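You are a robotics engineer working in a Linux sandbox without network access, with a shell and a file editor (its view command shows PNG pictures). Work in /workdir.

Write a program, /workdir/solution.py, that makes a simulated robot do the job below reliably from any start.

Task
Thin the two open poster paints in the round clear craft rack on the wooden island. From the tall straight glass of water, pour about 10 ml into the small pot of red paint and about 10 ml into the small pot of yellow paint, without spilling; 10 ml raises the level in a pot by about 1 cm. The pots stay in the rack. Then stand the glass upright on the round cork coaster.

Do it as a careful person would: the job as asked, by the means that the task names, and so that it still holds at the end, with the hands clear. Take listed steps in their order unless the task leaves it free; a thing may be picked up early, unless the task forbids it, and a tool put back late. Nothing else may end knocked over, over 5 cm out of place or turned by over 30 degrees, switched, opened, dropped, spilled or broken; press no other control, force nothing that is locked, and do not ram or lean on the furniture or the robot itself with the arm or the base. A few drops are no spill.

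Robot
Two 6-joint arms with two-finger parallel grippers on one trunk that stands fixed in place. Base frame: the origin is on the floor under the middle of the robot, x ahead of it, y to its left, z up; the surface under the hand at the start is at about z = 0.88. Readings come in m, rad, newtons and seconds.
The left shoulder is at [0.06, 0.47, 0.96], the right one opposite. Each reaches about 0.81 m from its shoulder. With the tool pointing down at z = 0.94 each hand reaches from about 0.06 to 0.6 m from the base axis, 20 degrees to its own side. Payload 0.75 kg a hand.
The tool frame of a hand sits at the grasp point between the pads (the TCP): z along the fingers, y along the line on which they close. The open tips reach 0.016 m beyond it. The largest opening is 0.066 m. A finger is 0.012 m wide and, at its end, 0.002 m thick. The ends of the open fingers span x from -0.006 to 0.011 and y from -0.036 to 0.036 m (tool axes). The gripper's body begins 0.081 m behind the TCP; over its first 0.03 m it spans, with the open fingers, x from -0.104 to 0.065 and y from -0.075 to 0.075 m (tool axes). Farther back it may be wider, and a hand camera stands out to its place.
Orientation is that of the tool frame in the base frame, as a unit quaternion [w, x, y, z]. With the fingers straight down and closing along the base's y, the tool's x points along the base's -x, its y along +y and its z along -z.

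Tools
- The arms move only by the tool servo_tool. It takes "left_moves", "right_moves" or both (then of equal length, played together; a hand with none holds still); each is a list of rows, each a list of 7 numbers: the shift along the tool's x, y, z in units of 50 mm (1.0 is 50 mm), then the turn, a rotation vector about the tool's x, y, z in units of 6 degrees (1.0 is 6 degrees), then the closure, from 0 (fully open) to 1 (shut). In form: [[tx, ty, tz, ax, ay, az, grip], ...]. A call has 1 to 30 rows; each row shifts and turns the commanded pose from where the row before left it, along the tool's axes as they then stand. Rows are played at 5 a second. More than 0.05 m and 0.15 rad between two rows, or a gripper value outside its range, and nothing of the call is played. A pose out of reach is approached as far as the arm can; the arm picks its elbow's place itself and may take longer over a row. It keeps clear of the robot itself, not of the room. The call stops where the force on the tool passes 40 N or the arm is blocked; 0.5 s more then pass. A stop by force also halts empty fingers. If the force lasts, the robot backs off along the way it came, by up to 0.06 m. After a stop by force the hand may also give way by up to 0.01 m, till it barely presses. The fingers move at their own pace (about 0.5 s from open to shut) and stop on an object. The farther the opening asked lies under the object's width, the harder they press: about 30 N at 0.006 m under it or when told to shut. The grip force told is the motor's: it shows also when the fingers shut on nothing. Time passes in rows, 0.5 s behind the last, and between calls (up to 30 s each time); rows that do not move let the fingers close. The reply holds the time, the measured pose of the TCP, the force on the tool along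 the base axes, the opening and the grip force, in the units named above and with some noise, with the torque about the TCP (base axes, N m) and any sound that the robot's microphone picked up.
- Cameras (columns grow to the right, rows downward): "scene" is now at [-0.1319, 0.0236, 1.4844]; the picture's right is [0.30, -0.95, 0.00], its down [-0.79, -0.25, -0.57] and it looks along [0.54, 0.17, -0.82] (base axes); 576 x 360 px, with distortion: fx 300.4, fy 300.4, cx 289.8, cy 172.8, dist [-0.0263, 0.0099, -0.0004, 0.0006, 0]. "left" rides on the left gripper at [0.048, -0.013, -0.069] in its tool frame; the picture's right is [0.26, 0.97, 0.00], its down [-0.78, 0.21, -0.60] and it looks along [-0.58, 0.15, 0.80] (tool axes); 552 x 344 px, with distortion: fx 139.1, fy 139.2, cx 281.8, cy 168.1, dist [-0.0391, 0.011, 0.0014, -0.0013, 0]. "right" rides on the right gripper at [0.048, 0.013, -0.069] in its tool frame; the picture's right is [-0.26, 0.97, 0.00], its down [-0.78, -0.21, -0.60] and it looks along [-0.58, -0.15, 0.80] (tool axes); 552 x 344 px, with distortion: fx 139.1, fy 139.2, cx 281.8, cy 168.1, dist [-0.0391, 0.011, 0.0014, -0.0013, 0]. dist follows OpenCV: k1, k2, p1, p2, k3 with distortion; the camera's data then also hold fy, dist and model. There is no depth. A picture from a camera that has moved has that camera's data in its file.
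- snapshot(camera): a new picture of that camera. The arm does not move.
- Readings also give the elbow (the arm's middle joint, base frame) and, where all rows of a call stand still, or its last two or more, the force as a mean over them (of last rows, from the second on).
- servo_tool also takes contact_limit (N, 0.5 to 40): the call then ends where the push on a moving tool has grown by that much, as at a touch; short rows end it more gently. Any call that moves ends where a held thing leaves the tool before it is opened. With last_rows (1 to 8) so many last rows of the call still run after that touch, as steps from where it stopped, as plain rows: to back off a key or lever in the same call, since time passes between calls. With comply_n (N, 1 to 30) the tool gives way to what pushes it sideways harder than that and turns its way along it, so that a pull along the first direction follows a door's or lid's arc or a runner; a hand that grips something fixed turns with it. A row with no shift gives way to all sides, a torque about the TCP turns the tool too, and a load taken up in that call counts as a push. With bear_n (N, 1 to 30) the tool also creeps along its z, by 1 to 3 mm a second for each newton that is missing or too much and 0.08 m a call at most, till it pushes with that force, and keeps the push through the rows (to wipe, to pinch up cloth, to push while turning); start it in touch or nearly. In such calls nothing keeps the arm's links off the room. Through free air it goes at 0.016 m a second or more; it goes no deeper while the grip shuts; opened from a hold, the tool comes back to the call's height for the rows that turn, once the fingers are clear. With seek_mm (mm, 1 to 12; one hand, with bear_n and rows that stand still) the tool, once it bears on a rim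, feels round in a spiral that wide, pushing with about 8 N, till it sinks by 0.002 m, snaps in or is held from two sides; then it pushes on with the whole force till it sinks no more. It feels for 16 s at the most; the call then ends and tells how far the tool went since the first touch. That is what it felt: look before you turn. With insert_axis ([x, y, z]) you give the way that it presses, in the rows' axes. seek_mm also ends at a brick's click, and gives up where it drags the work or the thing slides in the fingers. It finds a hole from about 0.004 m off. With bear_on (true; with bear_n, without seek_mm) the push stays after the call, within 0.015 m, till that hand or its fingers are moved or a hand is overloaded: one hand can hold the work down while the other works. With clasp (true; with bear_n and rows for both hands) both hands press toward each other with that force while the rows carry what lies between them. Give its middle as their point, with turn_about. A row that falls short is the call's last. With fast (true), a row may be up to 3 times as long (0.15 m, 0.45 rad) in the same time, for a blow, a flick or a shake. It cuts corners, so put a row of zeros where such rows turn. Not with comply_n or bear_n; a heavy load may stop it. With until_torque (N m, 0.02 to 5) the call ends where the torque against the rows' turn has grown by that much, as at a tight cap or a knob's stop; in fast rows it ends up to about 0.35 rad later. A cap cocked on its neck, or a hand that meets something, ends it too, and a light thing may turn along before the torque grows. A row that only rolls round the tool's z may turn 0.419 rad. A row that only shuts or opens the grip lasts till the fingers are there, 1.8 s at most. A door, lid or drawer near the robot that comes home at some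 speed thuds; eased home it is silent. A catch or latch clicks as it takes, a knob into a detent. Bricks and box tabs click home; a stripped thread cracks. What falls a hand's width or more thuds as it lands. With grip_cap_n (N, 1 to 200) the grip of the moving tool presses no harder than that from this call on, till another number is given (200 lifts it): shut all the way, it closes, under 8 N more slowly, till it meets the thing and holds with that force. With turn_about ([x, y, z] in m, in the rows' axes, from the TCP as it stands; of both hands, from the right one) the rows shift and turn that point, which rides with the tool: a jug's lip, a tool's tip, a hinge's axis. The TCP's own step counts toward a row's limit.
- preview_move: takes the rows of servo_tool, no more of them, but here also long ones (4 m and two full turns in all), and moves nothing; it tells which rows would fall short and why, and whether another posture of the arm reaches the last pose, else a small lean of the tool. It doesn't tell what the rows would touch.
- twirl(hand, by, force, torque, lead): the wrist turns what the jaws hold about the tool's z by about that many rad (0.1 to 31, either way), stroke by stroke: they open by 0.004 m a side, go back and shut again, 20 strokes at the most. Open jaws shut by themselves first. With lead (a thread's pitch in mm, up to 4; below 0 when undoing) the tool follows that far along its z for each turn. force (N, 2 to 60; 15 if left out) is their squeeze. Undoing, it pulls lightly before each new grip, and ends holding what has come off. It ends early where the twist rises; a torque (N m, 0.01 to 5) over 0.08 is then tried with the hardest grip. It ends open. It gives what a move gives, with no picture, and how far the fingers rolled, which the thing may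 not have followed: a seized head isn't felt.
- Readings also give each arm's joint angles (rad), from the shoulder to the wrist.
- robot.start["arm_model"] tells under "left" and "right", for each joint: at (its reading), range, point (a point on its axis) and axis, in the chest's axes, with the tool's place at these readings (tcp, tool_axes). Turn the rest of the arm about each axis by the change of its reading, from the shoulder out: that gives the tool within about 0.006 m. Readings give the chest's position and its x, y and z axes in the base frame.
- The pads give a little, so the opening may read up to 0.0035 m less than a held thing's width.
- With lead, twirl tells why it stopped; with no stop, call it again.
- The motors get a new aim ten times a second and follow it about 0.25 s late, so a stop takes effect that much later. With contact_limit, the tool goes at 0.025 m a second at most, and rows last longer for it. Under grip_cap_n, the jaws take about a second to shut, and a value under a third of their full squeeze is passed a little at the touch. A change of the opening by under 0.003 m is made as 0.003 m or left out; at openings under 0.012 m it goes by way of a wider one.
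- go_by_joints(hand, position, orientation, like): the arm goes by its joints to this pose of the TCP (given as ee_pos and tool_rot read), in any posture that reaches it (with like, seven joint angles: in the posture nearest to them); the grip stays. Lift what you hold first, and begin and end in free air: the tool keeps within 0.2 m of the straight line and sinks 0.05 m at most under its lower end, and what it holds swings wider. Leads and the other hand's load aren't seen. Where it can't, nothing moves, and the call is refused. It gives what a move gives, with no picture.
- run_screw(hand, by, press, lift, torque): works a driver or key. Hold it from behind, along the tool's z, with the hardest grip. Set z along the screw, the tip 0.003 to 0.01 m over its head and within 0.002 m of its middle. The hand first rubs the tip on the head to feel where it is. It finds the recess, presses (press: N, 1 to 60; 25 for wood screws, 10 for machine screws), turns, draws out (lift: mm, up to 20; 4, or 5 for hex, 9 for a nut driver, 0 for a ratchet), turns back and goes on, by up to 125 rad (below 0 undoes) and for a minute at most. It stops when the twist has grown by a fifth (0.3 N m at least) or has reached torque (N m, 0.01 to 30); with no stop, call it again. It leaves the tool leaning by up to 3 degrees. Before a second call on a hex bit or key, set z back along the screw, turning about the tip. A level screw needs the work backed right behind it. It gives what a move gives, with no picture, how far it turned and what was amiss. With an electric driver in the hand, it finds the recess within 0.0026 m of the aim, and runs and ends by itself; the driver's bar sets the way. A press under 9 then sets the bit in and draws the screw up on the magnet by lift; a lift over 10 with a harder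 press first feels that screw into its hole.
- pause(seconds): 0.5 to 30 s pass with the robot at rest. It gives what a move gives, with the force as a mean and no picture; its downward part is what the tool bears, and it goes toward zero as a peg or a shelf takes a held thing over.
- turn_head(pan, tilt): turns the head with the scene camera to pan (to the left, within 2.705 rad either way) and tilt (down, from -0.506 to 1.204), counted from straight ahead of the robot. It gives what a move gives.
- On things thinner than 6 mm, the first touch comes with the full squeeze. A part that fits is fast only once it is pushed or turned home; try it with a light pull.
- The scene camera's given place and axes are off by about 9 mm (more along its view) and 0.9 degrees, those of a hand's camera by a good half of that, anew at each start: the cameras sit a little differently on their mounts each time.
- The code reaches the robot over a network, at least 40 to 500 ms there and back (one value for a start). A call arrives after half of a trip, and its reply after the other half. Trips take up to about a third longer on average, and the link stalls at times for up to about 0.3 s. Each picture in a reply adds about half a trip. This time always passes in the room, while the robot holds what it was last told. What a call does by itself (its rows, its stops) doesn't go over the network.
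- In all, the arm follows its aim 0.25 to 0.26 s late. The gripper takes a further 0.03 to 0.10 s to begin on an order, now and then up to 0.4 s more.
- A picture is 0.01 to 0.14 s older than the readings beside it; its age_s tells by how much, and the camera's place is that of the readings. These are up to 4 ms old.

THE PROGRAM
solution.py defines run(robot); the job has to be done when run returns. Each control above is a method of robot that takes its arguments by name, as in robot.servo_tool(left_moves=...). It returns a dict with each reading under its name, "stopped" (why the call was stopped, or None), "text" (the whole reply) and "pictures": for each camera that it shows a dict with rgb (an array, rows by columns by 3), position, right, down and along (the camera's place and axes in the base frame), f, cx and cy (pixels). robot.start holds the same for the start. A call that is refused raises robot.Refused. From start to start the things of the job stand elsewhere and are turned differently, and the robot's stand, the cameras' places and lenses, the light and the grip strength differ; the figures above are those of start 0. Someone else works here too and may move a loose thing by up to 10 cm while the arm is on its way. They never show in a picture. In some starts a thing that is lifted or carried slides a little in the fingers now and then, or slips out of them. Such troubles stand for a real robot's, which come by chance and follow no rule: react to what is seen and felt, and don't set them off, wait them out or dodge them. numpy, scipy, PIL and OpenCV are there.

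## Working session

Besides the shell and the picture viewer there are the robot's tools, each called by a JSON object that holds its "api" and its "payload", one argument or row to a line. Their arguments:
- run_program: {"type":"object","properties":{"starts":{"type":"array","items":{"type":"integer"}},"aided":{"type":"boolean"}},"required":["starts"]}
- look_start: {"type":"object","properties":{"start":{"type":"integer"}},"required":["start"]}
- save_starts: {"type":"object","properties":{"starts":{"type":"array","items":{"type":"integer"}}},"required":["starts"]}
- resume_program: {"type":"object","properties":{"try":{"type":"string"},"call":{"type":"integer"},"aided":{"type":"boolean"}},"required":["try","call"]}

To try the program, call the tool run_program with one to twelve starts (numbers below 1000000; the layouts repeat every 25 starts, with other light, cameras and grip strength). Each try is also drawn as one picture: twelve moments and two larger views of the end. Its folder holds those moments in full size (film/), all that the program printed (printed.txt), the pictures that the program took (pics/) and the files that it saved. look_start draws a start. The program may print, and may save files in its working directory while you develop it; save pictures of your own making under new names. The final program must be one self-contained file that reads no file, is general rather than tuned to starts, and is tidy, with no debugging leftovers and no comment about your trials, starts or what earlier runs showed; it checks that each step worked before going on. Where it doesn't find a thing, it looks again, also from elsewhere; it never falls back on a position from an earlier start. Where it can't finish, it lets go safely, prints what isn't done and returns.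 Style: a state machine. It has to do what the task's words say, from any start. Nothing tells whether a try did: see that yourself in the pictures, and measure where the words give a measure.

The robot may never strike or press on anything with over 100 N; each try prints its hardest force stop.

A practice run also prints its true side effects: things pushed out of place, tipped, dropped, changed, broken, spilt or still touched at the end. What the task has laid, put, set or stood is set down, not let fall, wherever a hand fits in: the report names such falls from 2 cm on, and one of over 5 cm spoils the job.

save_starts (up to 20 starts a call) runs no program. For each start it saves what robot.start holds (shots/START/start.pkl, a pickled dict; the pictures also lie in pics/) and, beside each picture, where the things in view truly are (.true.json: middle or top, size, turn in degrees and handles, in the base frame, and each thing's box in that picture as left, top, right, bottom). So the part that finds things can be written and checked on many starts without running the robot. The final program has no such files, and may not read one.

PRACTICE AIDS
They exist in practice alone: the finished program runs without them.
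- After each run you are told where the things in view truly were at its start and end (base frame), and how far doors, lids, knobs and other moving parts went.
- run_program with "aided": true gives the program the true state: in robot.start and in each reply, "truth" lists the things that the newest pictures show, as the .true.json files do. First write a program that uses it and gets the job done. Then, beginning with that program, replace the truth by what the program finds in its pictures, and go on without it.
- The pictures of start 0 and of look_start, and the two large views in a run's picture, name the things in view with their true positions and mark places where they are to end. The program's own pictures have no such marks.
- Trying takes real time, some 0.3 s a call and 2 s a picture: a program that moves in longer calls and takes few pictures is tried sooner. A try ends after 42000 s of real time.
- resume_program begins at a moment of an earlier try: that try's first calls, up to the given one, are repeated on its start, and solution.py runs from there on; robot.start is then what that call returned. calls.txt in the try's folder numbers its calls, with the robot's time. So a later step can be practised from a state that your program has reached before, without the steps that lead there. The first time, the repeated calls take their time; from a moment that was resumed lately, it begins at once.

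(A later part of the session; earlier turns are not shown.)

```bash
cd /workdir; cat dev/src/60_job.py; cat dev/pour_dry.txt
```

```text
# ---------------------------------------------------------------- the job

HEAD_POSES = ((-0.05, 0.85), (-0.4, 0.75), (0.3, 0.9), (-0.15, 0.6), (-0.2, 1.1))
GLASS_SEEN, COASTER_SEEN, CORK_SEEN, OUTLINE_SEEN, OUTLINE_KEPT, POT_SEEN = 0.62, 0.35, 0.38, 0.4, 0.3, 0.35
MOST_TROUBLES, MOST_STEPS = 14, 150


class Job:
    """The state machine. Each state is a method that returns the next state, or None at the end.

    survey -> choose -> take -> choose -> aim -> pour -> choose -> ... -> set_on_coaster -> finish

    Where one arm does not reach both the glass and the next place, or the glass has slid in the
    fingers, stand_aside sets it on the table to be taken anew. Trouble in a state leads to recover.
    """

    def __init__(self, robot):
        self.robot = robot
        self.arms = {hand: Arm(robot, hand) for hand in SIDE}
        self.world, self.bare, self.home = None, [], None
        self.arm, self.hold, self.up = None, None, UP
        self.to_thin, self.pourers, self.gauges, self.missed = ["red", "yellow"], {}, {}, []
        self.way, self.mouth, self.pot_up = None, None, UP
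        self.stale = self.doubtful = self.on_coaster = False
        self.troubles, self.relayed = 0, False

    def run(self):
        state, steps = self.survey, 0
        while state is not None:
            note("STATE", state.__name__)
            steps += 1
            try:
                state = self.give_up if steps == MOST_STEPS else state()
            except (Trouble, self.robot.Refused) as trouble:
                print(f"{state.__name__}: {trouble}")
                note("TROUBLE", str(trouble))
                self.troubles += 1
                state = self.recover if self.troubles < MOST_TROUBLES else self.give_up

    # ------------------------------------------------------------ states

    def survey(self):
        """With the arms out of the way, finds the rack, the glass and the coaster with the head's camera."""
        for arm in self.arms.values():
            if self.hold is not None and arm is self.arm:
                self.hold_aside()
            else:
                self.park(arm)
        world = None
        for pan, tilt in HEAD_POSES:
            self.robot.turn_head(pan=pan, tilt=tilt)
            view = View(self.robot.snapshot(camera="scene")["pictures"]["scene"])
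            rack = None if world else find_rack(view)
            if rack:
                world, self.bare = World(*rack), bare_spots(view)
            if world and world.glass is None and self.hold is None:
                foot, score = find_glass(view, world.pivot)
                note("glass", foot, score)
                world.glass = foot if score > GLASS_SEEN else None
            if world and world.coaster is None:
                spot, score = find_coaster(view, world.pivot)
                note("coaster from head", spot, score)
                world.coaster = spot if score > COASTER_SEEN else None
            found = world and (world.glass is not None or self.hold is not None)
            if found and world.coaster is not None:
                break
        if not found:
            raise Trouble("the rack or the standing glass was not found")
        if self.world is not None:
            world.shift(self.world.offset)
        self.world, self.stale = world, False
        return self.choose

    def choose(self):
        """Decides which arm does what next."""
        hand = self.pourer(self.to_thin[0]) if self.to_thin else "right"
        if self.hold is None:
            self.arm = self.arms[hand]
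            if self.stance_score(hand, self.world.glass) < (0.0 if self.relayed else 0.014):
                self.arm = max(self.arms.values(), key=lambda arm: self.stance_score(arm.hand, self.world.glass))
            return self.take
        if self.arm.hand != hand or self.to_thin and not fit_to_pour(self.hold):
            return self.stand_aside
        return self.aim if self.to_thin else self.set_on_coaster

    def take(self):
        """Takes the glass under its rim and lifts it."""
        arm, world = self.arm, self.world
        if arm.grip:
            arm.set_grip(0.0)
        rim, axis = self.sight_glass(self.taking_stance())
        stance = self.taking_stance()
        self.go(arm, stance.before)
        rim, axis = self.standing_glass(arm.look(), rim, axis, 0.04)
        for distance, looks in ((0.045, 1), (0.03, 4), (0.018, 1), (0.0, 1)):
            for _ in range(looks):
                axes = turn_onto(UP, axis) @ standing_pose(USUAL_HOLD, world.glass, stance.azimuth)[1]
                place = stand_off(rim - axes @ USUAL_HOLD.rim, stance.azimuth, distance)
                arm.settle(place, axes, tries=1 if distance else 2, pace=0.2)
                rim, axis = self.standing_glass(arm.look(), rim, axis, 0.018)
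                note("aside", (rim - GRIP_UNDER_RIM * axis - arm.place) @ arm.axes * 1e3)
                if abs((rim - GRIP_UNDER_RIM * axis - arm.place) @ arm.axes[:, 1]) < 0.0013:
                    break
        if norm(rim - arm.place - arm.axes @ USUAL_HOLD.rim) > 0.01:
            raise Trouble("the glass is not between the fingers")
        self.hold = Hold((rim - arm.place) @ arm.axes, axis @ arm.axes)
        self.on_coaster = self.relayed = False
        arm.set_grip(1.0)
        self.check_hold()
        self.up = arm.axes @ self.hold.axis
        world.shift((arm.place + arm.axes @ self.hold.rim - GLASS_HEIGHT * UP - world.glass) * UP)
        self.home, world.glass = world.glass - world.offset, None
        for rise in (0.025, LIFT - 0.025):
            arm.glide(arm.place + rise * UP, arm.axes)
            self.check_hold()
        return self.choose

    def aim(self):
        """Brings the glass, tilted short of pouring, to the pot, correcting by the pot's picture on the way down."""
        arm, colour = self.arm, self.to_thin[0]
        way = self.pouring_way(colour)
        self.go(arm, way.hover)
        mouth, up = self.sight_pot(colour), UP
        if not fit_to_pour(self.hold):
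            return self.choose
        self.world.shift(mouth - self.world.pots[colour])
        way = self.pouring_way(colour, near=way)
        for above in (0.06, 0.025, 0.008, 0.0, 0.0, 0.0, 0.0):
            hold = self.hold
            place, axes = pouring_pose(hold, mouth, way.azimuth, way.spin, way.height, up)
            arm.settle(raised(arm.hand, hold, place, axes, above), tilted(hold, axes, READY_TILT, up), 1 if above else 2)
            view = self.check_hold()
            if slid(hold, self.hold):
                raise Trouble("the glass slid in the fingers")
            if arm.borne:
                note("borne", way.height)
                way = way._replace(height=way.height + 0.008)
            mouth, axis, seen = fit_pot(self.past_glass(view), colour, mouth, up, 0.015)
            note("pot", colour, mouth * 1e3, axis[:2] / DEG, seen)
            if seen < POT_SEEN:
                raise Trouble(f"the {colour} pot was lost from sight")
            sideways = unit(np.cross(UP, mouth - view.place))
            up = unit(up + 0.4 * ((axis - up) @ sideways) * sideways)
            self.way, self.mouth, self.pot_up = way, mouth, up
            miss = self.lip_miss(mouth)
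            note("miss", miss * 1e3)
            if above == 0 and norm(miss[:2]) < 0.002 and -0.002 < miss[2] < 0.004 and not arm.borne:
                break
        if norm(miss[:2]) > 0.004 or not -0.004 < miss[2] < 0.007 or arm.borne:
            raise Trouble(f"the lip could not be brought over the {colour} pot")
        return self.pour

POUR_STATE

    def stand_aside(self):
        """Stands the glass on bare table, where the arm that is needed next can take it."""
        arm, world = self.arm, self.world
        taker = self.pourer(self.to_thin[0]) if self.to_thin else "right"
        spots = np.vstack([self.home, self.bare]) + world.offset
        clear = (spots[:, 0] < world.pivot[0] + 0.03) & (spots[:, 1] < world.pivot[1])
        clear &= norm((spots - world.pivot)[:, :2]) > RACK_RADIUS + 0.065
        if world.coaster is not None:
            clear &= norm((spots - world.coaster)[:, :2]) > COASTER_RADIUS + 0.06
        clear[0] = True
        spots = spots[clear]
        farther = spots + 0.03 * unit(across(spots - shoulder(taker), UP)) * (taker != arm.hand)
        scores = [min(self.stance_score(arm.hand, spot, self.hold), self.stance_score(taker, spot),
                      max(self.stance_score(taker, far), 0.01)) - 0.01 * norm(spot - spots[0])
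                  for spot, far in zip(spots, farther)]
        foot = spots[np.argmax(scores)]
        note("relay", foot, max(scores), len(spots))
        if max(scores) < 0:
            self.stale = True
            raise Trouble("no bare place on the table can be reached")
        stance = self.setting_stance(foot)
        self.go(arm, stance.above)
        self.set_down(foot, stance)
        self.relayed = True
        return self.choose if taker == arm.hand else self.survey

    def set_on_coaster(self):
        """Stands the glass on the middle of the coaster."""
        arm, world = self.arm, self.world
        if world.coaster is None:
            self.stale = True
            raise Trouble("the coaster was not found")
        stance = self.setting_stance(world.coaster)
        self.go(arm, stance.above)
        for reach, height in ((0.13, 0.06), (0.03, 0.03), (0.02, 0.03)):
            spot, score = find_coaster_below(self.past_glass(self.check_hold()), world.coaster, reach)
            note("coaster", spot * 1e3, score)
            if score < CORK_SEEN:
                self.stale = True
                raise Trouble("the coaster is not under the glass")
            moved, world.coaster = norm(spot - world.coaster), spot
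            if moved > 0.04:
                return self.set_on_coaster
            arm.settle(*self.upright_pose(spot + height * UP, stance.azimuth), tries=2)
        spot, score = find_coaster_below(self.set_down(world.coaster, stance), world.glass, 0.06)
        note("placed", (spot - world.glass) * 1e3, score)
        if score < CORK_SEEN or norm(spot - world.glass) > 0.016:
            raise Trouble("the glass does not stand on the coaster's middle")
        self.on_coaster = True
        return self.finish

    def recover(self):
        """Backs away from whatever went wrong and starts again from a fresh look."""
        arm = self.arm
        if self.hold is not None:
            self.rise()
            self.check_hold()
            return self.survey if self.stale else self.choose
        if arm is not None and arm.place[2] < TABLE + 0.19:
            arm.set_grip(0.0)
            arm.glide(arm.place - STAND_OFF * arm.axes[:, 2], arm.axes)
        return self.survey

    def give_up(self):
        """Sets the glass down where it came from, if it is still held."""
        try:
            if self.hold is not None:
                self.rise()
                foot = self.home + self.world.offset
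                stance = self.setting_stance(foot)
                self.go(self.arm, stance.above)
                self.set_down(foot, stance)
        except (Trouble, self.robot.Refused) as trouble:
            print(f"give_up: {trouble}")
        return self.finish

    def finish(self):
        """Takes the hands away and tells what is not done."""
        for arm in self.arms.values():
            try:
                if self.hold is None or arm is not self.arm:
                    self.park(arm)
            except (Trouble, self.robot.Refused) as trouble:
                print(f"finish: {trouble}")
        undone = [f"the {colour} paint has not got its 10 ml" for colour in self.missed + self.to_thin]
        undone += [] if self.on_coaster else ["the glass is not on the coaster"]
        print("Not done: " + "; ".join(undone) if undone else "Both paints are thinned and the glass is on the coaster.")

    # ------------------------------------------------------------ choices

    def pourer(self, colour):
        """The hand that pours into a pot: the right one, which also reaches the coaster, unless the left does far better."""
        if colour not in self.pourers:
            scores = {hand: max((way.score for way in plan_pours(self.world, hand, USUAL_HOLD, colour)), default=-1)
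                      for hand in SIDE}
            note("pourer", colour, scores)
            if max(scores.values()) == -1:
                self.stale = True
                raise Trouble(f"neither arm reaches the {colour} pot")
            left_holds = self.hold is not None and self.arm.hand == "left"
            self.pourers[colour] = "right" if scores["right"] + (0.003 if left_holds else 0.004) > scores["left"] else "left"
        return self.pourers[colour]

    def stance_score(self, hand, foot, hold=USUAL_HOLD):
        return max((way.score for way in plan_stances(self.world, hand, hold, foot)), default=-1)

    def taking_stance(self):
        """The stance for taking the glass that leaves the wrist wound the right way for the pours to come."""
        arm = self.arm
        pours = [plan_pours(self.world, arm.hand, USUAL_HOLD, colour) for colour in self.to_thin
                 if self.pourer(colour) == arm.hand]

        def worth(stance):
            total = stance.score - 0.001 * effort(arm.q, stance.before)
            for ways in pours:
                total += max((way.score - 0.002 * effort(stance.above, way.hover) for way in ways[:40]
                              if same_winding(stance.above, way.hover)), default=-0.03)
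            return total

        stances = plan_stances(self.world, arm.hand, USUAL_HOLD, self.world.glass)
        if not stances:
            raise Trouble("the glass cannot be reached")
        note("stance", max(stances, key=worth))
        return max(stances, key=worth)

    def setting_stance(self, foot):
        arm = self.arm
        stances = [way for way in plan_stances(self.world, arm.hand, self.hold, foot) if same_winding(arm.q, way.above)]
        if not stances:
            raise Trouble("the place for the glass cannot be reached")
        return max(stances, key=lambda way: way.score - 0.002 * effort(arm.q, way.above))

    def pouring_way(self, colour, near=None):
        arm = self.arm
        ways = [way for way in plan_pours(self.world, arm.hand, self.hold, colour) if same_winding(arm.q, way.hover)
                and (near is None or way.flip == near.flip and np.abs(way.hover - near.hover).max() < 0.5)]
        if not ways and near is None:
            self.pourers[colour] = "left" if arm.hand == "right" else "right"
            raise Trouble(f"the {arm.hand} arm has no clear way to the {colour} pot")
        way = max(ways, key=lambda way: way.score - 0.001 * effort(arm.q, way.hover), default=near)
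        note("way", way.azimuth / DEG, way.spin / DEG, way.height, way.flip, way.score * 1e3)
        return way

    # ------------------------------------------------------------ looking

    def sight_glass(self, stance):
        """Finds the glass anew from above with the hand's camera, and returns its rim and axis."""
        arm, world = self.arm, self.world
        looks = [inverse(arm.hand, world.glass + 0.26 * UP - back * heading(stance.azimuth),
                         side_grip_axes(stance.azimuth, pitch * DEG), stance.flip)
                 for back, pitch in ((0.13, 40), (0.11, 30), (0.09, 20), (0.07, 12))]
        looks = [q for q, spare in looks if spare > SPARE_REACH and same_winding(q, stance.before) and q[2] < 2.6
                 and ((q > JOINT_LOW + 0.1) & (q < JOINT_HIGH - 0.1)).all() and world.clearance(arm.hand, q) > 0.035]
        for look in looks[:2] or [stance.above]:
            self.go(arm, look)
            view = arm.look()
            rim, axis, score = fit_standing_glass(view, world.glass + GLASS_HEIGHT * UP, UP, 0.06)
            note("sight", (rim - GLASS_HEIGHT * UP - world.glass) * 1e3, axis[:2] / DEG, score, water_shows(view, rim, axis))
            if score > OUTLINE_SEEN and water_shows(view, rim, axis):
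                off = (rim - world.glass) * [1, 1, 0]
                self.doubtful = norm(off) > 0.028 and not self.doubtful
                if self.doubtful:
                    raise Trouble("the glass may have been moved")
                world.shift(off)
                return rim, axis
        raise Trouble("the hand's camera does not show the glass")

    def standing_glass(self, view, rim, axis, reach):
        """Rim and axis of the standing glass, measured anew."""
        rim, new_axis, score = fit_standing_glass(view, rim, axis, reach)
        note("rim", rim * 1e3, new_axis[:2] / DEG, score, water_shows(view, rim, new_axis))
        if (score < (OUTLINE_KEPT if water_shows(view, rim, new_axis) else OUTLINE_SEEN)
                or angle_between(new_axis, UP) > 14 * DEG):
            raise Trouble("the glass does not stand where it was seen")
        self.world.glass = at_height(rim, self.world.glass[2])
        return rim, unit(axis + new_axis)

    def check_hold(self):
        """Makes sure that the glass is in the fingers and measures how it sits there. Returns the picture."""
        arm = self.arm
        for sunk in (0.0, 0.03, 0.0):
            if not 0.05 < arm.gap < 0.064:
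                self.hold = None
                raise Trouble("the glass is not in the fingers")
            view = arm.look()
            rim, axis, score = fit_held_glass(arm.in_tool(view), self.hold.rim - sunk * self.hold.axis, self.hold.axis)
            note("hold", rim * 1e3, axis / DEG, score)
            if score > OUTLINE_SEEN:
                seen, known = Hold(rim, axis), self.hold
                self.hold = seen if slid(known, seen) else Hold((rim + known.rim) / 2, unit(axis + known.axis))
                return view
        raise Trouble("the held glass was not made out")

    def past_glass(self, view):
        arm = self.arm
        return view.behind(glass_mask(view, arm.place + arm.axes @ self.hold.rim, arm.axes @ self.hold.axis))

    def sight_pot(self, colour):
        """The pot's mouth as the hand's camera finds it from high above."""
        arm, expected = self.arm, self.world.pots[colour]
        start, ahead = arm.place, unit(across(arm.axes[:, 2], UP))
        for shift in (0 * UP, 0.02 * UP - 0.035 * ahead, 0.03 * np.cross(UP, ahead), -0.03 * np.cross(UP, ahead)):
            arm.settle(drawn_in(arm.hand, start + shift, arm.axes), arm.axes, tries=1)
            view = self.past_glass(self.check_hold())
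            for guess in (expected, at_height(find_pot(view, colour, expected, 0.08)[0], expected[2])):
                mouth, _, seen = fit_pot(view, colour, guess, UP, 0.045)
                note("sight pot", (mouth - expected) * 1e3, seen)
                if seen > POT_SEEN and norm(mouth - expected) < 0.07:
                    return mouth
        self.stale = True
        raise Trouble(f"the hand's camera does not show the {colour} pot")

    def lip_miss(self, mouth):
        """How far the lip would be from its planned place if the glass were now rolled to the tilt for pouring."""
        up = self.pot_up
        axes = tilted(self.hold, self.arm.axes, POUR_TILT, up)
        axis = axes @ self.hold.axis
        lip = self.arm.place + axes @ self.hold.rim - GLASS_RADIUS * unit(across(up, axis))
        return lip - (mouth + self.way.height * up - LIP_BACK * unit(across(axis, up)))

    # ------------------------------------------------------------ moving

    def go(self, arm, goal):
        hold = self.hold if arm is self.arm else None
        route = plan_route(self.world, arm.hand, hold, arm.q, goal)
        note("route", arm.hand, arm.q, route)
        if route is None:
            raise Trouble(f"the {arm.hand} arm has no clear way")
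        arm.travel(route, 1.0 if hold is None else 0.7)

    def park(self, arm):
        if arm.place[2] < TABLE + 0.24:
            arm.glide(drawn_in(arm.hand, at_height(arm.place, TABLE + 0.25), arm.axes), arm.axes, 0.7)
        if np.abs(arm.q - PARKED).max() > 0.15:
            if self.world is None:
                arm.travel([PARKED])
            else:
                self.go(arm, PARKED)

    def hold_aside(self):
        """Holds the glass up at the arm's own side, out of the head's view of the table."""
        arm = self.arm
        aside = [inverse(arm.hand, *standing_pose(self.hold, shoulder(arm.hand) + [0.36, 0, 0.1], azimuth), flip)[0]
                 for azimuth, flip in grid((-0.6, 0.6), (1, -1))]
        self.go(arm, min(aside, key=lambda q: effort(arm.q, q) + 10 * (not same_winding(arm.q, q))))

    def rise(self):
        """Rolls the held glass back from a pouring tilt and takes it up, clear of the rack."""
        arm, hold = self.arm, self.hold
        if tilt_of(hold, arm.axes, self.pot_up) > READY_TILT + 2 * DEG:
            arm.roll(roll_for(hold, arm.axes, READY_TILT, self.pot_up))
        place, axes = arm.place, arm.axes
        height = TABLE + 0.21 + self.world.offset[2] - place[2]
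        if height > 0.03:
            arm.glide(place + 0.03 * UP, axes)
            easier = tilted(hold, axes, HOVER_TILT) if tilt_of(hold, axes) > HOVER_TILT else axes
            arm.glide(raised(arm.hand, hold, place, easier, height), easier, 0.5)

    def upright_pose(self, foot, azimuth):
        """Tool pose for the glass upright on a spot, by the vertical that was measured when it was taken."""
        axes = turn_onto(UP, self.up) @ standing_pose(self.hold, foot, azimuth)[1]
        return foot + GLASS_HEIGHT * self.up - axes @ self.hold.rim, axes

    def set_down(self, foot, stance):
        """Lowers the glass until it is borne, lets go and backs away. Returns a picture of what lies round it."""
        arm = self.arm
        self.check_hold()
        arm.settle(*self.upright_pose(foot + 0.03 * UP, stance.azimuth), tries=2)
        place, axes = self.upright_pose(foot, stance.azimuth)
        arm.glide(place + 0.018 * UP, axes, 0.15)
        stalled = 0
        while stalled < (1 if arm.borne else 3):
            height, (aim_place, aim_axes) = arm.place[2], forward(arm.hand, arm.aim)[:2]
            arm.play(np.array([arm.solve(aim_place - s * UP, aim_axes) for s in (0.002, 0.004, 0.006)]))
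            note("lower", (arm.place - place) * 1e3, arm.borne)
            stalled = stalled + 1 if height - arm.place[2] < 0.002 else 0
            if arm.place[2] < place[2] - 0.04 or aim_place[2] < place[2] - 0.08:
                raise Trouble("the glass did not come to stand")
        rim, axis = arm.place + arm.axes @ self.hold.rim, arm.axes @ self.hold.axis
        arm.set_grip(0.0)
        self.hold, self.world.glass = None, at_height(rim, foot[2])
        arm.glide(stand_off(arm.place, stance.azimuth, STAND_OFF), arm.axes, 0.2)
        view = arm.look()
        rim, axis = self.standing_glass(view, rim, axis, 0.015)
        self.world.glass = rim - GLASS_HEIGHT * axis
        return view.behind(glass_mask(view, rim, axis))


def run(robot):
    Job(robot).run()
    def pour(self):
        self.arm.look()
        note("dry", self.to_thin[0], tilt_of(self.hold, self.arm.axes, self.pot_up) / DEG, self.pot_up[:2] / DEG)
        self.to_thin.pop(0)
        self.rise()
        return self.choose
```

```bash
cd /workdir; cat dev/src/50_arm.py; cat dev/src/40_plan.py
```

```text
# ---------------------------------------------------------------- moving an arm

TOUCH_FORCE = 6.5  # Newtons upward: more than the joints' friction alone makes of the reading.


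class Arm:
    """One arm with its camera.

    The joints are soft and stick: each stays anywhere in a band round its aim and is dragged
    along by the band's edge. Aims are set off by these bands, and the readings correct them.
    """

    def __init__(self, robot, hand):
        self.robot, self.hand = robot, hand
        self.grip, self.drift = 0.0, np.zeros(6)
        self.read(robot.start)
        self.aim = self.q
        seen = View(robot.start["pictures"][hand])
        self.mount = View(seen.picture, (seen.place - self.place) @ self.axes, seen.axes @ self.axes)
        self.fingers, self.calibrated = None, False

    def read(self, reply):
        self.time = reply["t"]
        self.q = np.delete(np.array(reply[self.hand + "_joint angles"], float), 2)
        self.place, self.axes = forward(self.hand, self.q)[:2]
        self.gap = reply[self.hand + "_finger_gap"]
        self.borne = reply[self.hand + "_ft_force"][2] > TOUCH_FORCE

    def band(self, q):
        """Middle and half width of each joint's band. The shoulder's grow with its load."""
        elbow, tool = outreach(q)
        middle, half = np.zeros(q.shape) + self.drift, np.zeros(q.shape) + [0.0035, 0.007, 0.0065, 0.004, 0.004, 0.005]
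        middle[..., 1] += 0.04 * elbow + (0.022 + 0.018 * self.grip) * tool - 0.009
        half[..., 1] += 0.017 * elbow + (0.014 + 0.005 * self.grip) * tool
        return middle, half

    def solve(self, place, axes):
        """The posture for a tool pose that is nearest to the present one."""
        postures = [inverse(self.hand, place, axes, flip)[0] for flip in (1, -1)]
        postures = [self.q + (q - self.q + np.pi) % (2 * np.pi) - np.pi for q in postures]
        return min(postures, key=lambda q: np.abs(q - self.q).sum())

    def play(self, aims):
        """Sends up to 30 aims as rows of the servo tool."""
        before = self.q
        places, axes = forward(self.hand, np.vstack([self.aim, aims]))[:2]
        shifts = np.einsum("nji,nj->ni", axes[:-1], np.diff(places, axis=0))
        turns = turn_vector(np.swapaxes(axes[:-1], 1, 2) @ axes[1:])
        rows = np.column_stack([shifts / 0.05, turns / (6 * DEG), np.full(len(aims), self.grip)])
        reply = self.robot.servo_tool(**{self.hand + "_moves": rows.tolist()})
        self.read(reply)
        self.aim = self.q if reply["stopped"] else self.solve(places[-1], axes[-1])
        note("play", self.hand, len(aims), self.q, (self.q - self.aim) * 1e3, self.gap, reply["stopped"])
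        middle, half = self.band(self.q)
        if reply["stopped"]:
            self.drift = np.zeros(6)
            raise Trouble(f"the {self.hand} arm was stopped: {reply['stopped']}")
        place, axes = forward(self.hand, self.aim + middle)[:2]
        if norm(self.place - place) > 0.06 or norm(turn_vector(self.axes.T @ axes)) > 0.2:
            raise Trouble(f"the {self.hand} arm fell behind its aim")
        if not self.borne:
            off, moved = self.q - self.aim - middle, np.sign(self.q - before) * (np.abs(self.q - before) > 0.0025)
            self.drift = np.clip(self.drift + np.where(moved, off + moved * half, off - np.clip(off, -half, half)), -0.06, 0.06)

    def follow(self, posture_at, pace):
        """Moves along a path given as a function of 0..1, starting and ending gently. Pace 1 is a brisk move.

        Joints that are to move first take up their play.
        """
        q = posture_at(np.linspace(0, 1, 21))
        if ((q[-1] < JOINT_LOW + 0.03) | (q[-1] > JOINT_HIGH - 0.03)).any():
            raise Trouble(f"the {self.hand} arm would run into a joint's stop")
        places, axes = forward(self.hand, q)[:2]
        need = max(norm(np.diff(places, axis=0)).max() / 0.03, np.abs(np.diff(q, axis=0)).max() / 0.13,
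                   norm(turn_vector(np.swapaxes(axes[:-1], 1, 2) @ axes[1:])).max() / 0.11) * 20 * 1.5 / pace
        pieces = int(need // 27) + 1
        s = np.linspace(0, 1, max(3, int(np.ceil(need / pieces))) + 1)[1:]
        for piece in range(pieces):
            path = posture_at((piece + s * s * (3 - 2 * s)) / pieces)
            (middle, half), way = self.band(path), path[-1] - self.q
            aims = np.where(np.abs(way) > 0.002, path - middle + np.sign(way) * half,
                            path - self.q + self.aim - middle + self.band(self.q)[0])
            first = min(int(norm(np.diff(forward(self.hand, np.stack([self.aim, aims[0]]))[0], axis=0))[0] / 0.03), 3)
            self.play(np.vstack([np.linspace(self.aim, aims[0], first + 2)[1:-1], aims]))

    def travel(self, route, pace=1.0):
        """Goes through postures on straight lines in joint space."""
        for goal in route:
            start = self.q
            self.follow(lambda s: start + np.outer(s, goal - start), pace)
            if np.abs(self.q - goal).max() > 0.4:
                raise Trouble(f"the {self.hand} wrist took another posture than planned")

    def glide(self, place, axes, pace=0.3):
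        """Moves the tool to a pose on a straight line."""
        start, start_axes, rotation = self.place, self.axes, turn_vector(self.axes.T @ axes)
        self.follow(lambda shares: np.array([self.solve(start + s * (place - start), start_axes @ turn(s * rotation))
                                             for s in shares]), pace)

    def settle(self, place, axes, tries=3, pace=0.3):
        """Glides to a pose and corrects what the joints leave over."""
        for _ in range(tries):
            if norm(self.place - place) < 0.0015 and norm(turn_vector(self.axes.T @ axes)) < 0.015:
                break
            self.glide(place, axes, pace)

    def roll(self, angle):
        """Turns the last joint alone, as quickly as the rows allow."""
        count = int(np.ceil(abs(angle) / 0.14))
        self.play(self.aim + np.outer(np.arange(1, count + 1) / count, [0, 0, 0, 0, 0, SIDE[self.hand] * angle]))

    def set_grip(self, closure):
        self.grip = closure
        self.play(np.tile(self.aim, (4, 1)))

    def in_tool(self, view):
        return View(view.picture, self.mount.place, self.mount.axes)

    def look(self):
        """A new picture of the hand's camera. The first one, with open fingers, corrects the camera's mount."""
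        picture = self.robot.snapshot(camera=self.hand)["pictures"][self.hand]
        if not self.calibrated:
            self.mount, self.calibrated = fit_mount(View(picture, self.mount.place, self.mount.axes)), True
            self.fingers = finger_mask(self.mount)
            note("mount", self.hand, self.mount.place * 1e3)
        return View(picture, self.place + self.axes @ self.mount.place, self.mount.axes @ self.axes.T, self.fingers)


# ---------------------------------------------------------------- planning

GRIP_PITCH, GRIP_UNDER_RIM, GRIP_DEPTH = 12 * DEG, 0.04, 0.003
POUR_TILT, READY_TILT, CARRY_TILT, HOVER_TILT = 77 * DEG, 62 * DEG, 58 * DEG, 55 * DEG
LIP_BACK = 0.005
HOVER_UP, LIFT, STAND_OFF = 0.12, 0.1, 0.07
ROUTE_MARGIN, MOST_TWIST, AXES_ERROR = 0.045, 0.4, 3 * DEG

Hold = namedtuple("Hold", "rim axis")
Hold.__doc__ = "The middle of the glass's rim and the glass's axis, in the tool's frame."
Stance = namedtuple("Stance", "azimuth flip before above score")
Stance.__doc__ = "A way to take or set down the glass, with the postures at the stand-off and over the spot."
Pour = namedtuple("Pour", "azimuth spin height flip hover score")
Pour.__doc__ = "A way to pour: where the glass points, how it is spun on its axis, the lip's height over the pot."

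_GRIP_AXES = side_grip_axes(0.0, GRIP_PITCH)
USUAL_HOLD = Hold(_GRIP_AXES.T @ [-GRIP_DEPTH, 0, GRIP_UNDER_RIM], _GRIP_AXES.T @ UP)


def slid(before, now):
    return norm(now.rim - before.rim) > 0.003 or angle_between(now.axis, before.axis) > 4 * DEG


def fit_to_pour(hold):
    """Whether the glass still sits in the fingers nearly as it is meant to."""
    under_rim = hold.rim @ hold.axis
    return (angle_between(hold.axis, USUAL_HOLD.axis) < 10 * DEG and 0.03 < under_rim < 0.052
            and norm(across(hold.rim, hold.axis) - across(USUAL_HOLD.rim, USUAL_HOLD.axis)) < 0.01)


def hand_points(hand, closed_by=0.0):
    """Points on the fingers, the gripper's body, the camera and its bracket, in the tool's frame."""
    fingers = ((16, -1, 9, 36), (5, -5, 11, 39), (-5, -9, 13, 43), (-20, -14, 17, 50), (-33, -19, 25, 56),
               (-45, -23, 24, 58), (-60, -20, 18, 58))
    points = [(x, s * (y - closed_by), z) for z, x0, x1, y in fingers for x in (x0, x1) for s in (1, -1)]
    points += [(x, y, z) for x in (-17, 15) for y in (-75, 75) for z in (-72, -95)]
    points += [(x, 13 * SIDE[hand] + y, z) for x, z in ((52, -60), (63, -72)) for y in (-10, 10)]
    points += [(x, y, z) for x, z in ((-105, -108), (-99, -90), (-75, -130), (-60, -85)) for y in (-28, 0, 28)]
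    return np.array(points) * 1e-3


def glass_points(hold):
    depths = (0.0, 0.012, 0.024, 0.036, 0.048, 0.06, 0.075, 0.1, GLASS_HEIGHT)
    return np.vstack([circle(hold.rim - d * hold.axis, hold.axis, GLASS_RADIUS, 20)[0] for d in depths])


def post_distance(points, centre, radius, top):
    """Distance from an upright cylinder that stands on the table."""
    out, over = norm(points[..., :2] - centre[:2]) - radius, points[..., 2] - top
    return np.hypot(np.maximum(out, 0), np.maximum(over, 0)) + np.minimum(np.maximum(out, over), 0)


class World:
    """Where the things were last seen. Pots are given by their mouths, the glass by its foot.

    The head's camera and each arm have errors of their own, so `shift` moves everything
    together to where a hand's camera finds one of the things.
    """

    def __init__(self, pots, rack_yaw):
        self.pots, self.glass, self.coaster = pots, None, None
        self.rack_axes = about(2, rack_yaw)
        self.pivot = at_height(pots["yellow"] - self.rack_axes @ RACK_YELLOW, TABLE)
        self.offset = np.zeros(3)

    def shift(self, by):
        self.offset, self.pivot = self.offset + by, self.pivot + by
        self.pots = {colour: pot + by for colour, pot in self.pots.items()}
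        self.glass, self.coaster = (None if thing is None else thing + by for thing in (self.glass, self.coaster))

    def distance(self, points, without=()):
        """Distance from the nearest obstacle. What lies beyond the things of the job counts as one."""
        points = points - self.offset[2] * UP
        x, y, z = np.moveaxis(points, -1, 0)
        far = 0.1 + max(thing[0] for thing in (self.pivot, self.glass, self.coaster) if thing is not None)
        before_divider = RACK_DIVIDER - (points - self.pivot) @ self.rack_axes[:, 0]
        parts = [z - TABLE,
                 np.maximum(z - TRUNK_TOP, x - self.offset[0] - TRUNK_FRONT),
                 np.maximum(z - LOOSE_LID_TOP, self.pivot[1] + RACK_RADIUS + 0.02 - y),
                 np.maximum(z - TALL_THINGS_TOP, far - x),
                 post_distance(points, self.pivot, RACK_RADIUS, RACK_FRONT_TOP),
                 np.maximum(post_distance(points, self.pivot, RACK_RADIUS, RACK_WALL_TOP), before_divider),
                 np.maximum(post_distance(points, self.pivot, RACK_RADIUS + 0.004, RACK_CONTENTS_TOP),
                            before_divider + 0.01)]
        parts += [post_distance(points, self.pivot + self.rack_axes @ lid, POT_RADIUS, LID_TOP) for lid in RACK_LIDS]
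        parts += [post_distance(points, pot, POT_BORE, POT_TOP) for colour, pot in self.pots.items()
                  if colour not in without]
        if self.glass is not None and "glass" not in without:
            parts.append(post_distance(points, self.glass, GLASS_RADIUS, TABLE + GLASS_HEIGHT))
        return np.min(parts, 0)

    def clearance(self, hand, q, hold=None, without=()):
        """Least distance of the arm, and of the glass if it is held, from the obstacles."""
        place, axes, wrist, elbow = forward(hand, q)
        points = hand_points(hand) if hold is None else np.vstack([hand_points(hand, 3), glass_points(hold)])
        tool = self.distance(place[..., None, :] + points @ np.swapaxes(axes, -1, -2), without) - AXES_ERROR * norm(points)
        spine = [wrist + f * (place - wrist) for f in (0.35, 0.18)]
        spine += [wrist + f * (elbow - wrist) for f in (0.0, 0.15, 0.3, 0.5, 0.75)]
        return np.minimum(tool.min(-1), self.distance(np.stack(spine, -2), without).min(-1) - 0.04)


def glass_frame(hold):
    """Axes of the held glass in the tool's frame: z along the glass, x the way the fingers point."""
    ahead = unit(across(UP, hold.axis))
    return np.column_stack([ahead, np.cross(hold.axis, ahead), hold.axis])


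def standing_pose(hold, foot, azimuth):
    """Tool pose that has the held glass upright with its foot at a given place."""
    axes = about(2, azimuth) @ glass_frame(hold).T
    return foot + GLASS_HEIGHT * UP - axes @ hold.rim, axes


def stand_off(place, azimuth, distance):
    """A place on the slightly falling line along which the fingers come to the glass."""
    return place + distance * (0.45 * UP - heading(azimuth))


def pouring_pose(hold, mouth, azimuth, spin, height, up=UP):
    """Tool pose that has the glass at the tilt for pouring, its lip over the near half of a pot's mouth."""
    swing = turn_onto(UP, up) @ about(2, azimuth)
    tipped = swing @ about(1, POUR_TILT)
    rim = mouth + np.multiply.outer(height, up) - LIP_BACK * swing[..., 0] - GLASS_RADIUS * tipped[..., 0]
    axes = tipped @ about(2, spin) @ glass_frame(hold).T
    return rim - axes @ hold.rim, axes


def tilt_of(hold, axes, up=UP):
    return angle_between(axes @ hold.axis, up)


def twist_of(hold, axes):
    """The share of the glass's weight that tries to swing it about the line between the pads."""
    return np.abs((np.cross(axes @ hold.axis, UP) * axes[..., 1]).sum(-1))


def roll_for(hold, axes, tilt, up=UP):
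    """The least roll about the tool's z that gives the glass a tilt."""
    a, u = hold.axis, up @ axes
    rolled = np.arctan2(u[..., 0] * a[1] - u[..., 1] * a[0], u[..., 0] * a[0] + u[..., 1] * a[1])
    cosine = (np.cos(tilt) - a[2] * u[..., 2]) / (norm(a[:2]) * norm(u[..., :2]))
    return np.sign(rolled) * np.arccos(np.clip(cosine, -1, 1)) - rolled


def tilted(hold, axes, tilt, up=UP):
    return axes @ about(2, roll_for(hold, axes, tilt, up))


def raised(hand, hold, place, axes, height):
    """A place on the way up from a pouring pose: straight up, then also back, which keeps the pot in the picture."""
    if height <= 0.02:
        return place + height * UP
    back = 0.5 * unit(across(axes[..., 2], UP)) + 0.3 * unit(across(axes @ hold.axis, UP))
    return drawn_in(hand, place + height * UP - (height - 0.02) * back, axes)


def past_finger(hand, place, axes, point):
    """How far a point lies on the open side of the lower finger's edge, as the hand's camera sees it."""
    eye, local = camera_place(hand), np.einsum("...i,...ij->...j", point - place, axes)
    local[..., 1], side = np.abs(local[..., 1]), np.sign(local[..., 1:2])
    eye = eye * np.concatenate([np.ones_like(side), side, np.ones_like(side)], -1)
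    return ((local - eye) * unit(np.cross([0.024, 0.055, -0.045] - eye, [0.009, 0.033, 0.016] - eye))).sum(-1)


def plan_pours(world, hand, hold, colour):
    """The ways in which a hand can pour into a pot, the best first. The camera, which sits off centre, is on the low side."""
    spins, heights = SIDE[hand] * np.arange(70, 91, 5) * DEG, np.arange(0.013, 0.034, 0.004)
    azimuth, spin, height, flip = grid(np.arange(-120, 121, 4) * DEG, spins, heights, (1, -1)).T
    mouth = world.pots[colour]
    place, axes = pouring_pose(hold, mouth, azimuth, spin, height)
    poses = ((0, READY_TILT), (0, POUR_TILT), (0, POUR_TILT + 4 * DEG), (0.04, READY_TILT), (HOVER_UP, HOVER_TILT))
    q, spare = inverse(hand, np.stack([raised(hand, hold, place, axes, rise) for rise, _ in poses]),
                       np.stack([tilted(hold, axes, tilt) for _, tilt in poses]), flip)
    shown = past_finger(hand, place, tilted(hold, axes, READY_TILT), mouth)
    usable = np.flatnonzero(handy(q, spare).all(0) & (np.abs(q - q[0]) < 1).all((0, 2)) & (shown > 0.008))
    q, spare, place, axes, shown = q[:, usable], spare[0, usable], place[usable], axes[usable], shown[usable]
    room = world.clearance(hand, q, hold, without=(colour, "glass"))
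    room = np.minimum(room[:4].min(0), room[4] - 0.02)
    score = (np.minimum(room, 0.009) - 0.25 * (height[usable] - 0.013) - 0.008 * twist_of(hold, axes)
             - 0.3 * np.maximum(0.018 - shown, 0) - 0.1 * np.maximum(0.06 - spare, 0)
             - 0.1 * np.maximum(outreach(q[0])[1] - 0.63, 0) - 0.005 * np.maximum(0.6 - np.abs(q[0, :, 4]), 0))
    ways = [Pour(azimuth[i], spin[i], height[i], flip[i], hover, s)
            for i, hover, s, r in zip(usable, q[4], score, room) if r > 0]
    return sorted(ways, key=lambda way: -way.score)


def plan_stances(world, hand, hold, foot):
    """The ways in which a hand can take the glass from a spot or set it down there, the best first."""
    azimuth, flip = grid(np.arange(-120, 121, 5) * DEG, (1, -1)).T
    place, axes = standing_pose(hold, foot, azimuth)
    places = np.stack([place, stand_off(place, azimuth, STAND_OFF), place + LIFT * UP])
    q, spare = inverse(hand, places, np.stack([axes] * 3), flip)
    usable = np.flatnonzero(handy(q, spare).all(0) & (np.abs(q - q[0]) < 1).all((0, 2)))
    room = world.clearance(hand, q[:, usable], without=("glass",)).min(0) + 0.005
    score = (np.minimum(room, 0.024) + 0.3 * np.clip(room - 0.024, 0, 0.02) - 0.02 * np.maximum(0.6 - np.abs(q[0, usable, 4]), 0)
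             - 0.1 * np.maximum(0.06 - spare[0, usable], 0))
    ways = [Stance(azimuth[i], flip[i], q[1, i], q[2, i], s) for i, s, r in zip(usable, score, room) if r > 0.006]
    return sorted(ways, key=lambda way: -way.score)


def effort(a, b):
    """How long the way between two postures is. Bending the wrist over to its other side counts extra."""
    return norm((a - b) * [1.5, 1.5, 1.0, 0.6, 0.8, 0.5]) + 1.0 * (a[..., 4] * b[..., 4] < 0)


def same_winding(a, b):
    """Whether the wrist gets from one posture to the other without turning the glass over."""
    return abs(a[3] + a[5] - b[3] - b[5]) < np.pi


def plan_route(world, hand, hold, start, goal):
    """Postures that lead from start to goal on straight lines in joint space, or None."""
    ends = np.stack([start, goal])
    end_places, end_room = forward(hand, ends)[0], world.clearance(hand, ends, hold)
    if hold is not None:
        end_axes = forward(hand, ends)[1]
        most_tilt = max(CARRY_TILT, tilt_of(hold, end_axes).max() + DEG)
        most_twist = max(MOST_TWIST, twist_of(hold, end_axes).max() + 0.03)

    def free(a, b):
        a, b = np.broadcast_arrays(np.atleast_2d(a), np.atleast_2d(b))
        q = a[:, None] + np.linspace(0, 1, 22)[1:-1, None] * (b - a)[:, None]
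        places, axes = forward(hand, q)[:2]
        ok = np.ones(len(q), bool)
        if hold is not None:
            ok = ((tilt_of(hold, axes) < most_tilt) & (twist_of(hold, axes) < most_twist)).all(1)
        near_ends = (end_room - 0.008 + 0.2 * norm(places[ok][:, :, None] - end_places)).min(-1)
        ok[ok] = (world.clearance(hand, q[ok], hold) > np.minimum(near_ends, ROUTE_MARGIN)).all(1)
        return ok

    if free(start, goal)[0]:
        return [goal]
    rng = np.random.default_rng(0)
    for spread in (0.12, 0.25, 0.5):
        vias = start + rng.uniform(-0.1, 1.1, (1000, 1)) * (goal - start) + spread * rng.normal(size=(1000, 6))
        vias -= [0, 0.15, 0.1, 0, 0, 0]
        vias = vias[((vias > JOINT_LOW + 0.15) & (vias < JOINT_HIGH - 0.15)).all(1)
                    & (vias[:, 2] > 0.95) & (vias[:, 2] < 2.5) & (np.abs(vias[:, 4]) > 0.25)]
        if hold is not None:
            axes = forward(hand, vias)[1]
            vias = vias[(tilt_of(hold, axes) < most_tilt) & (twist_of(hold, axes) < most_twist)]
        vias = vias[world.clearance(hand, vias, hold) > ROUTE_MARGIN]
        vias = vias[np.argsort(effort(start, vias) + effort(vias, goal))[:100]]
        out, home = free(start, vias), free(vias, goal)
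        if (out & home).any():
            return [vias[out & home][0], goal]
        for via in vias[out][:6]:
            onward = vias[home][free(via, vias[home])]
            if len(onward):
                return [via, onward[0], goal]
    return None
```

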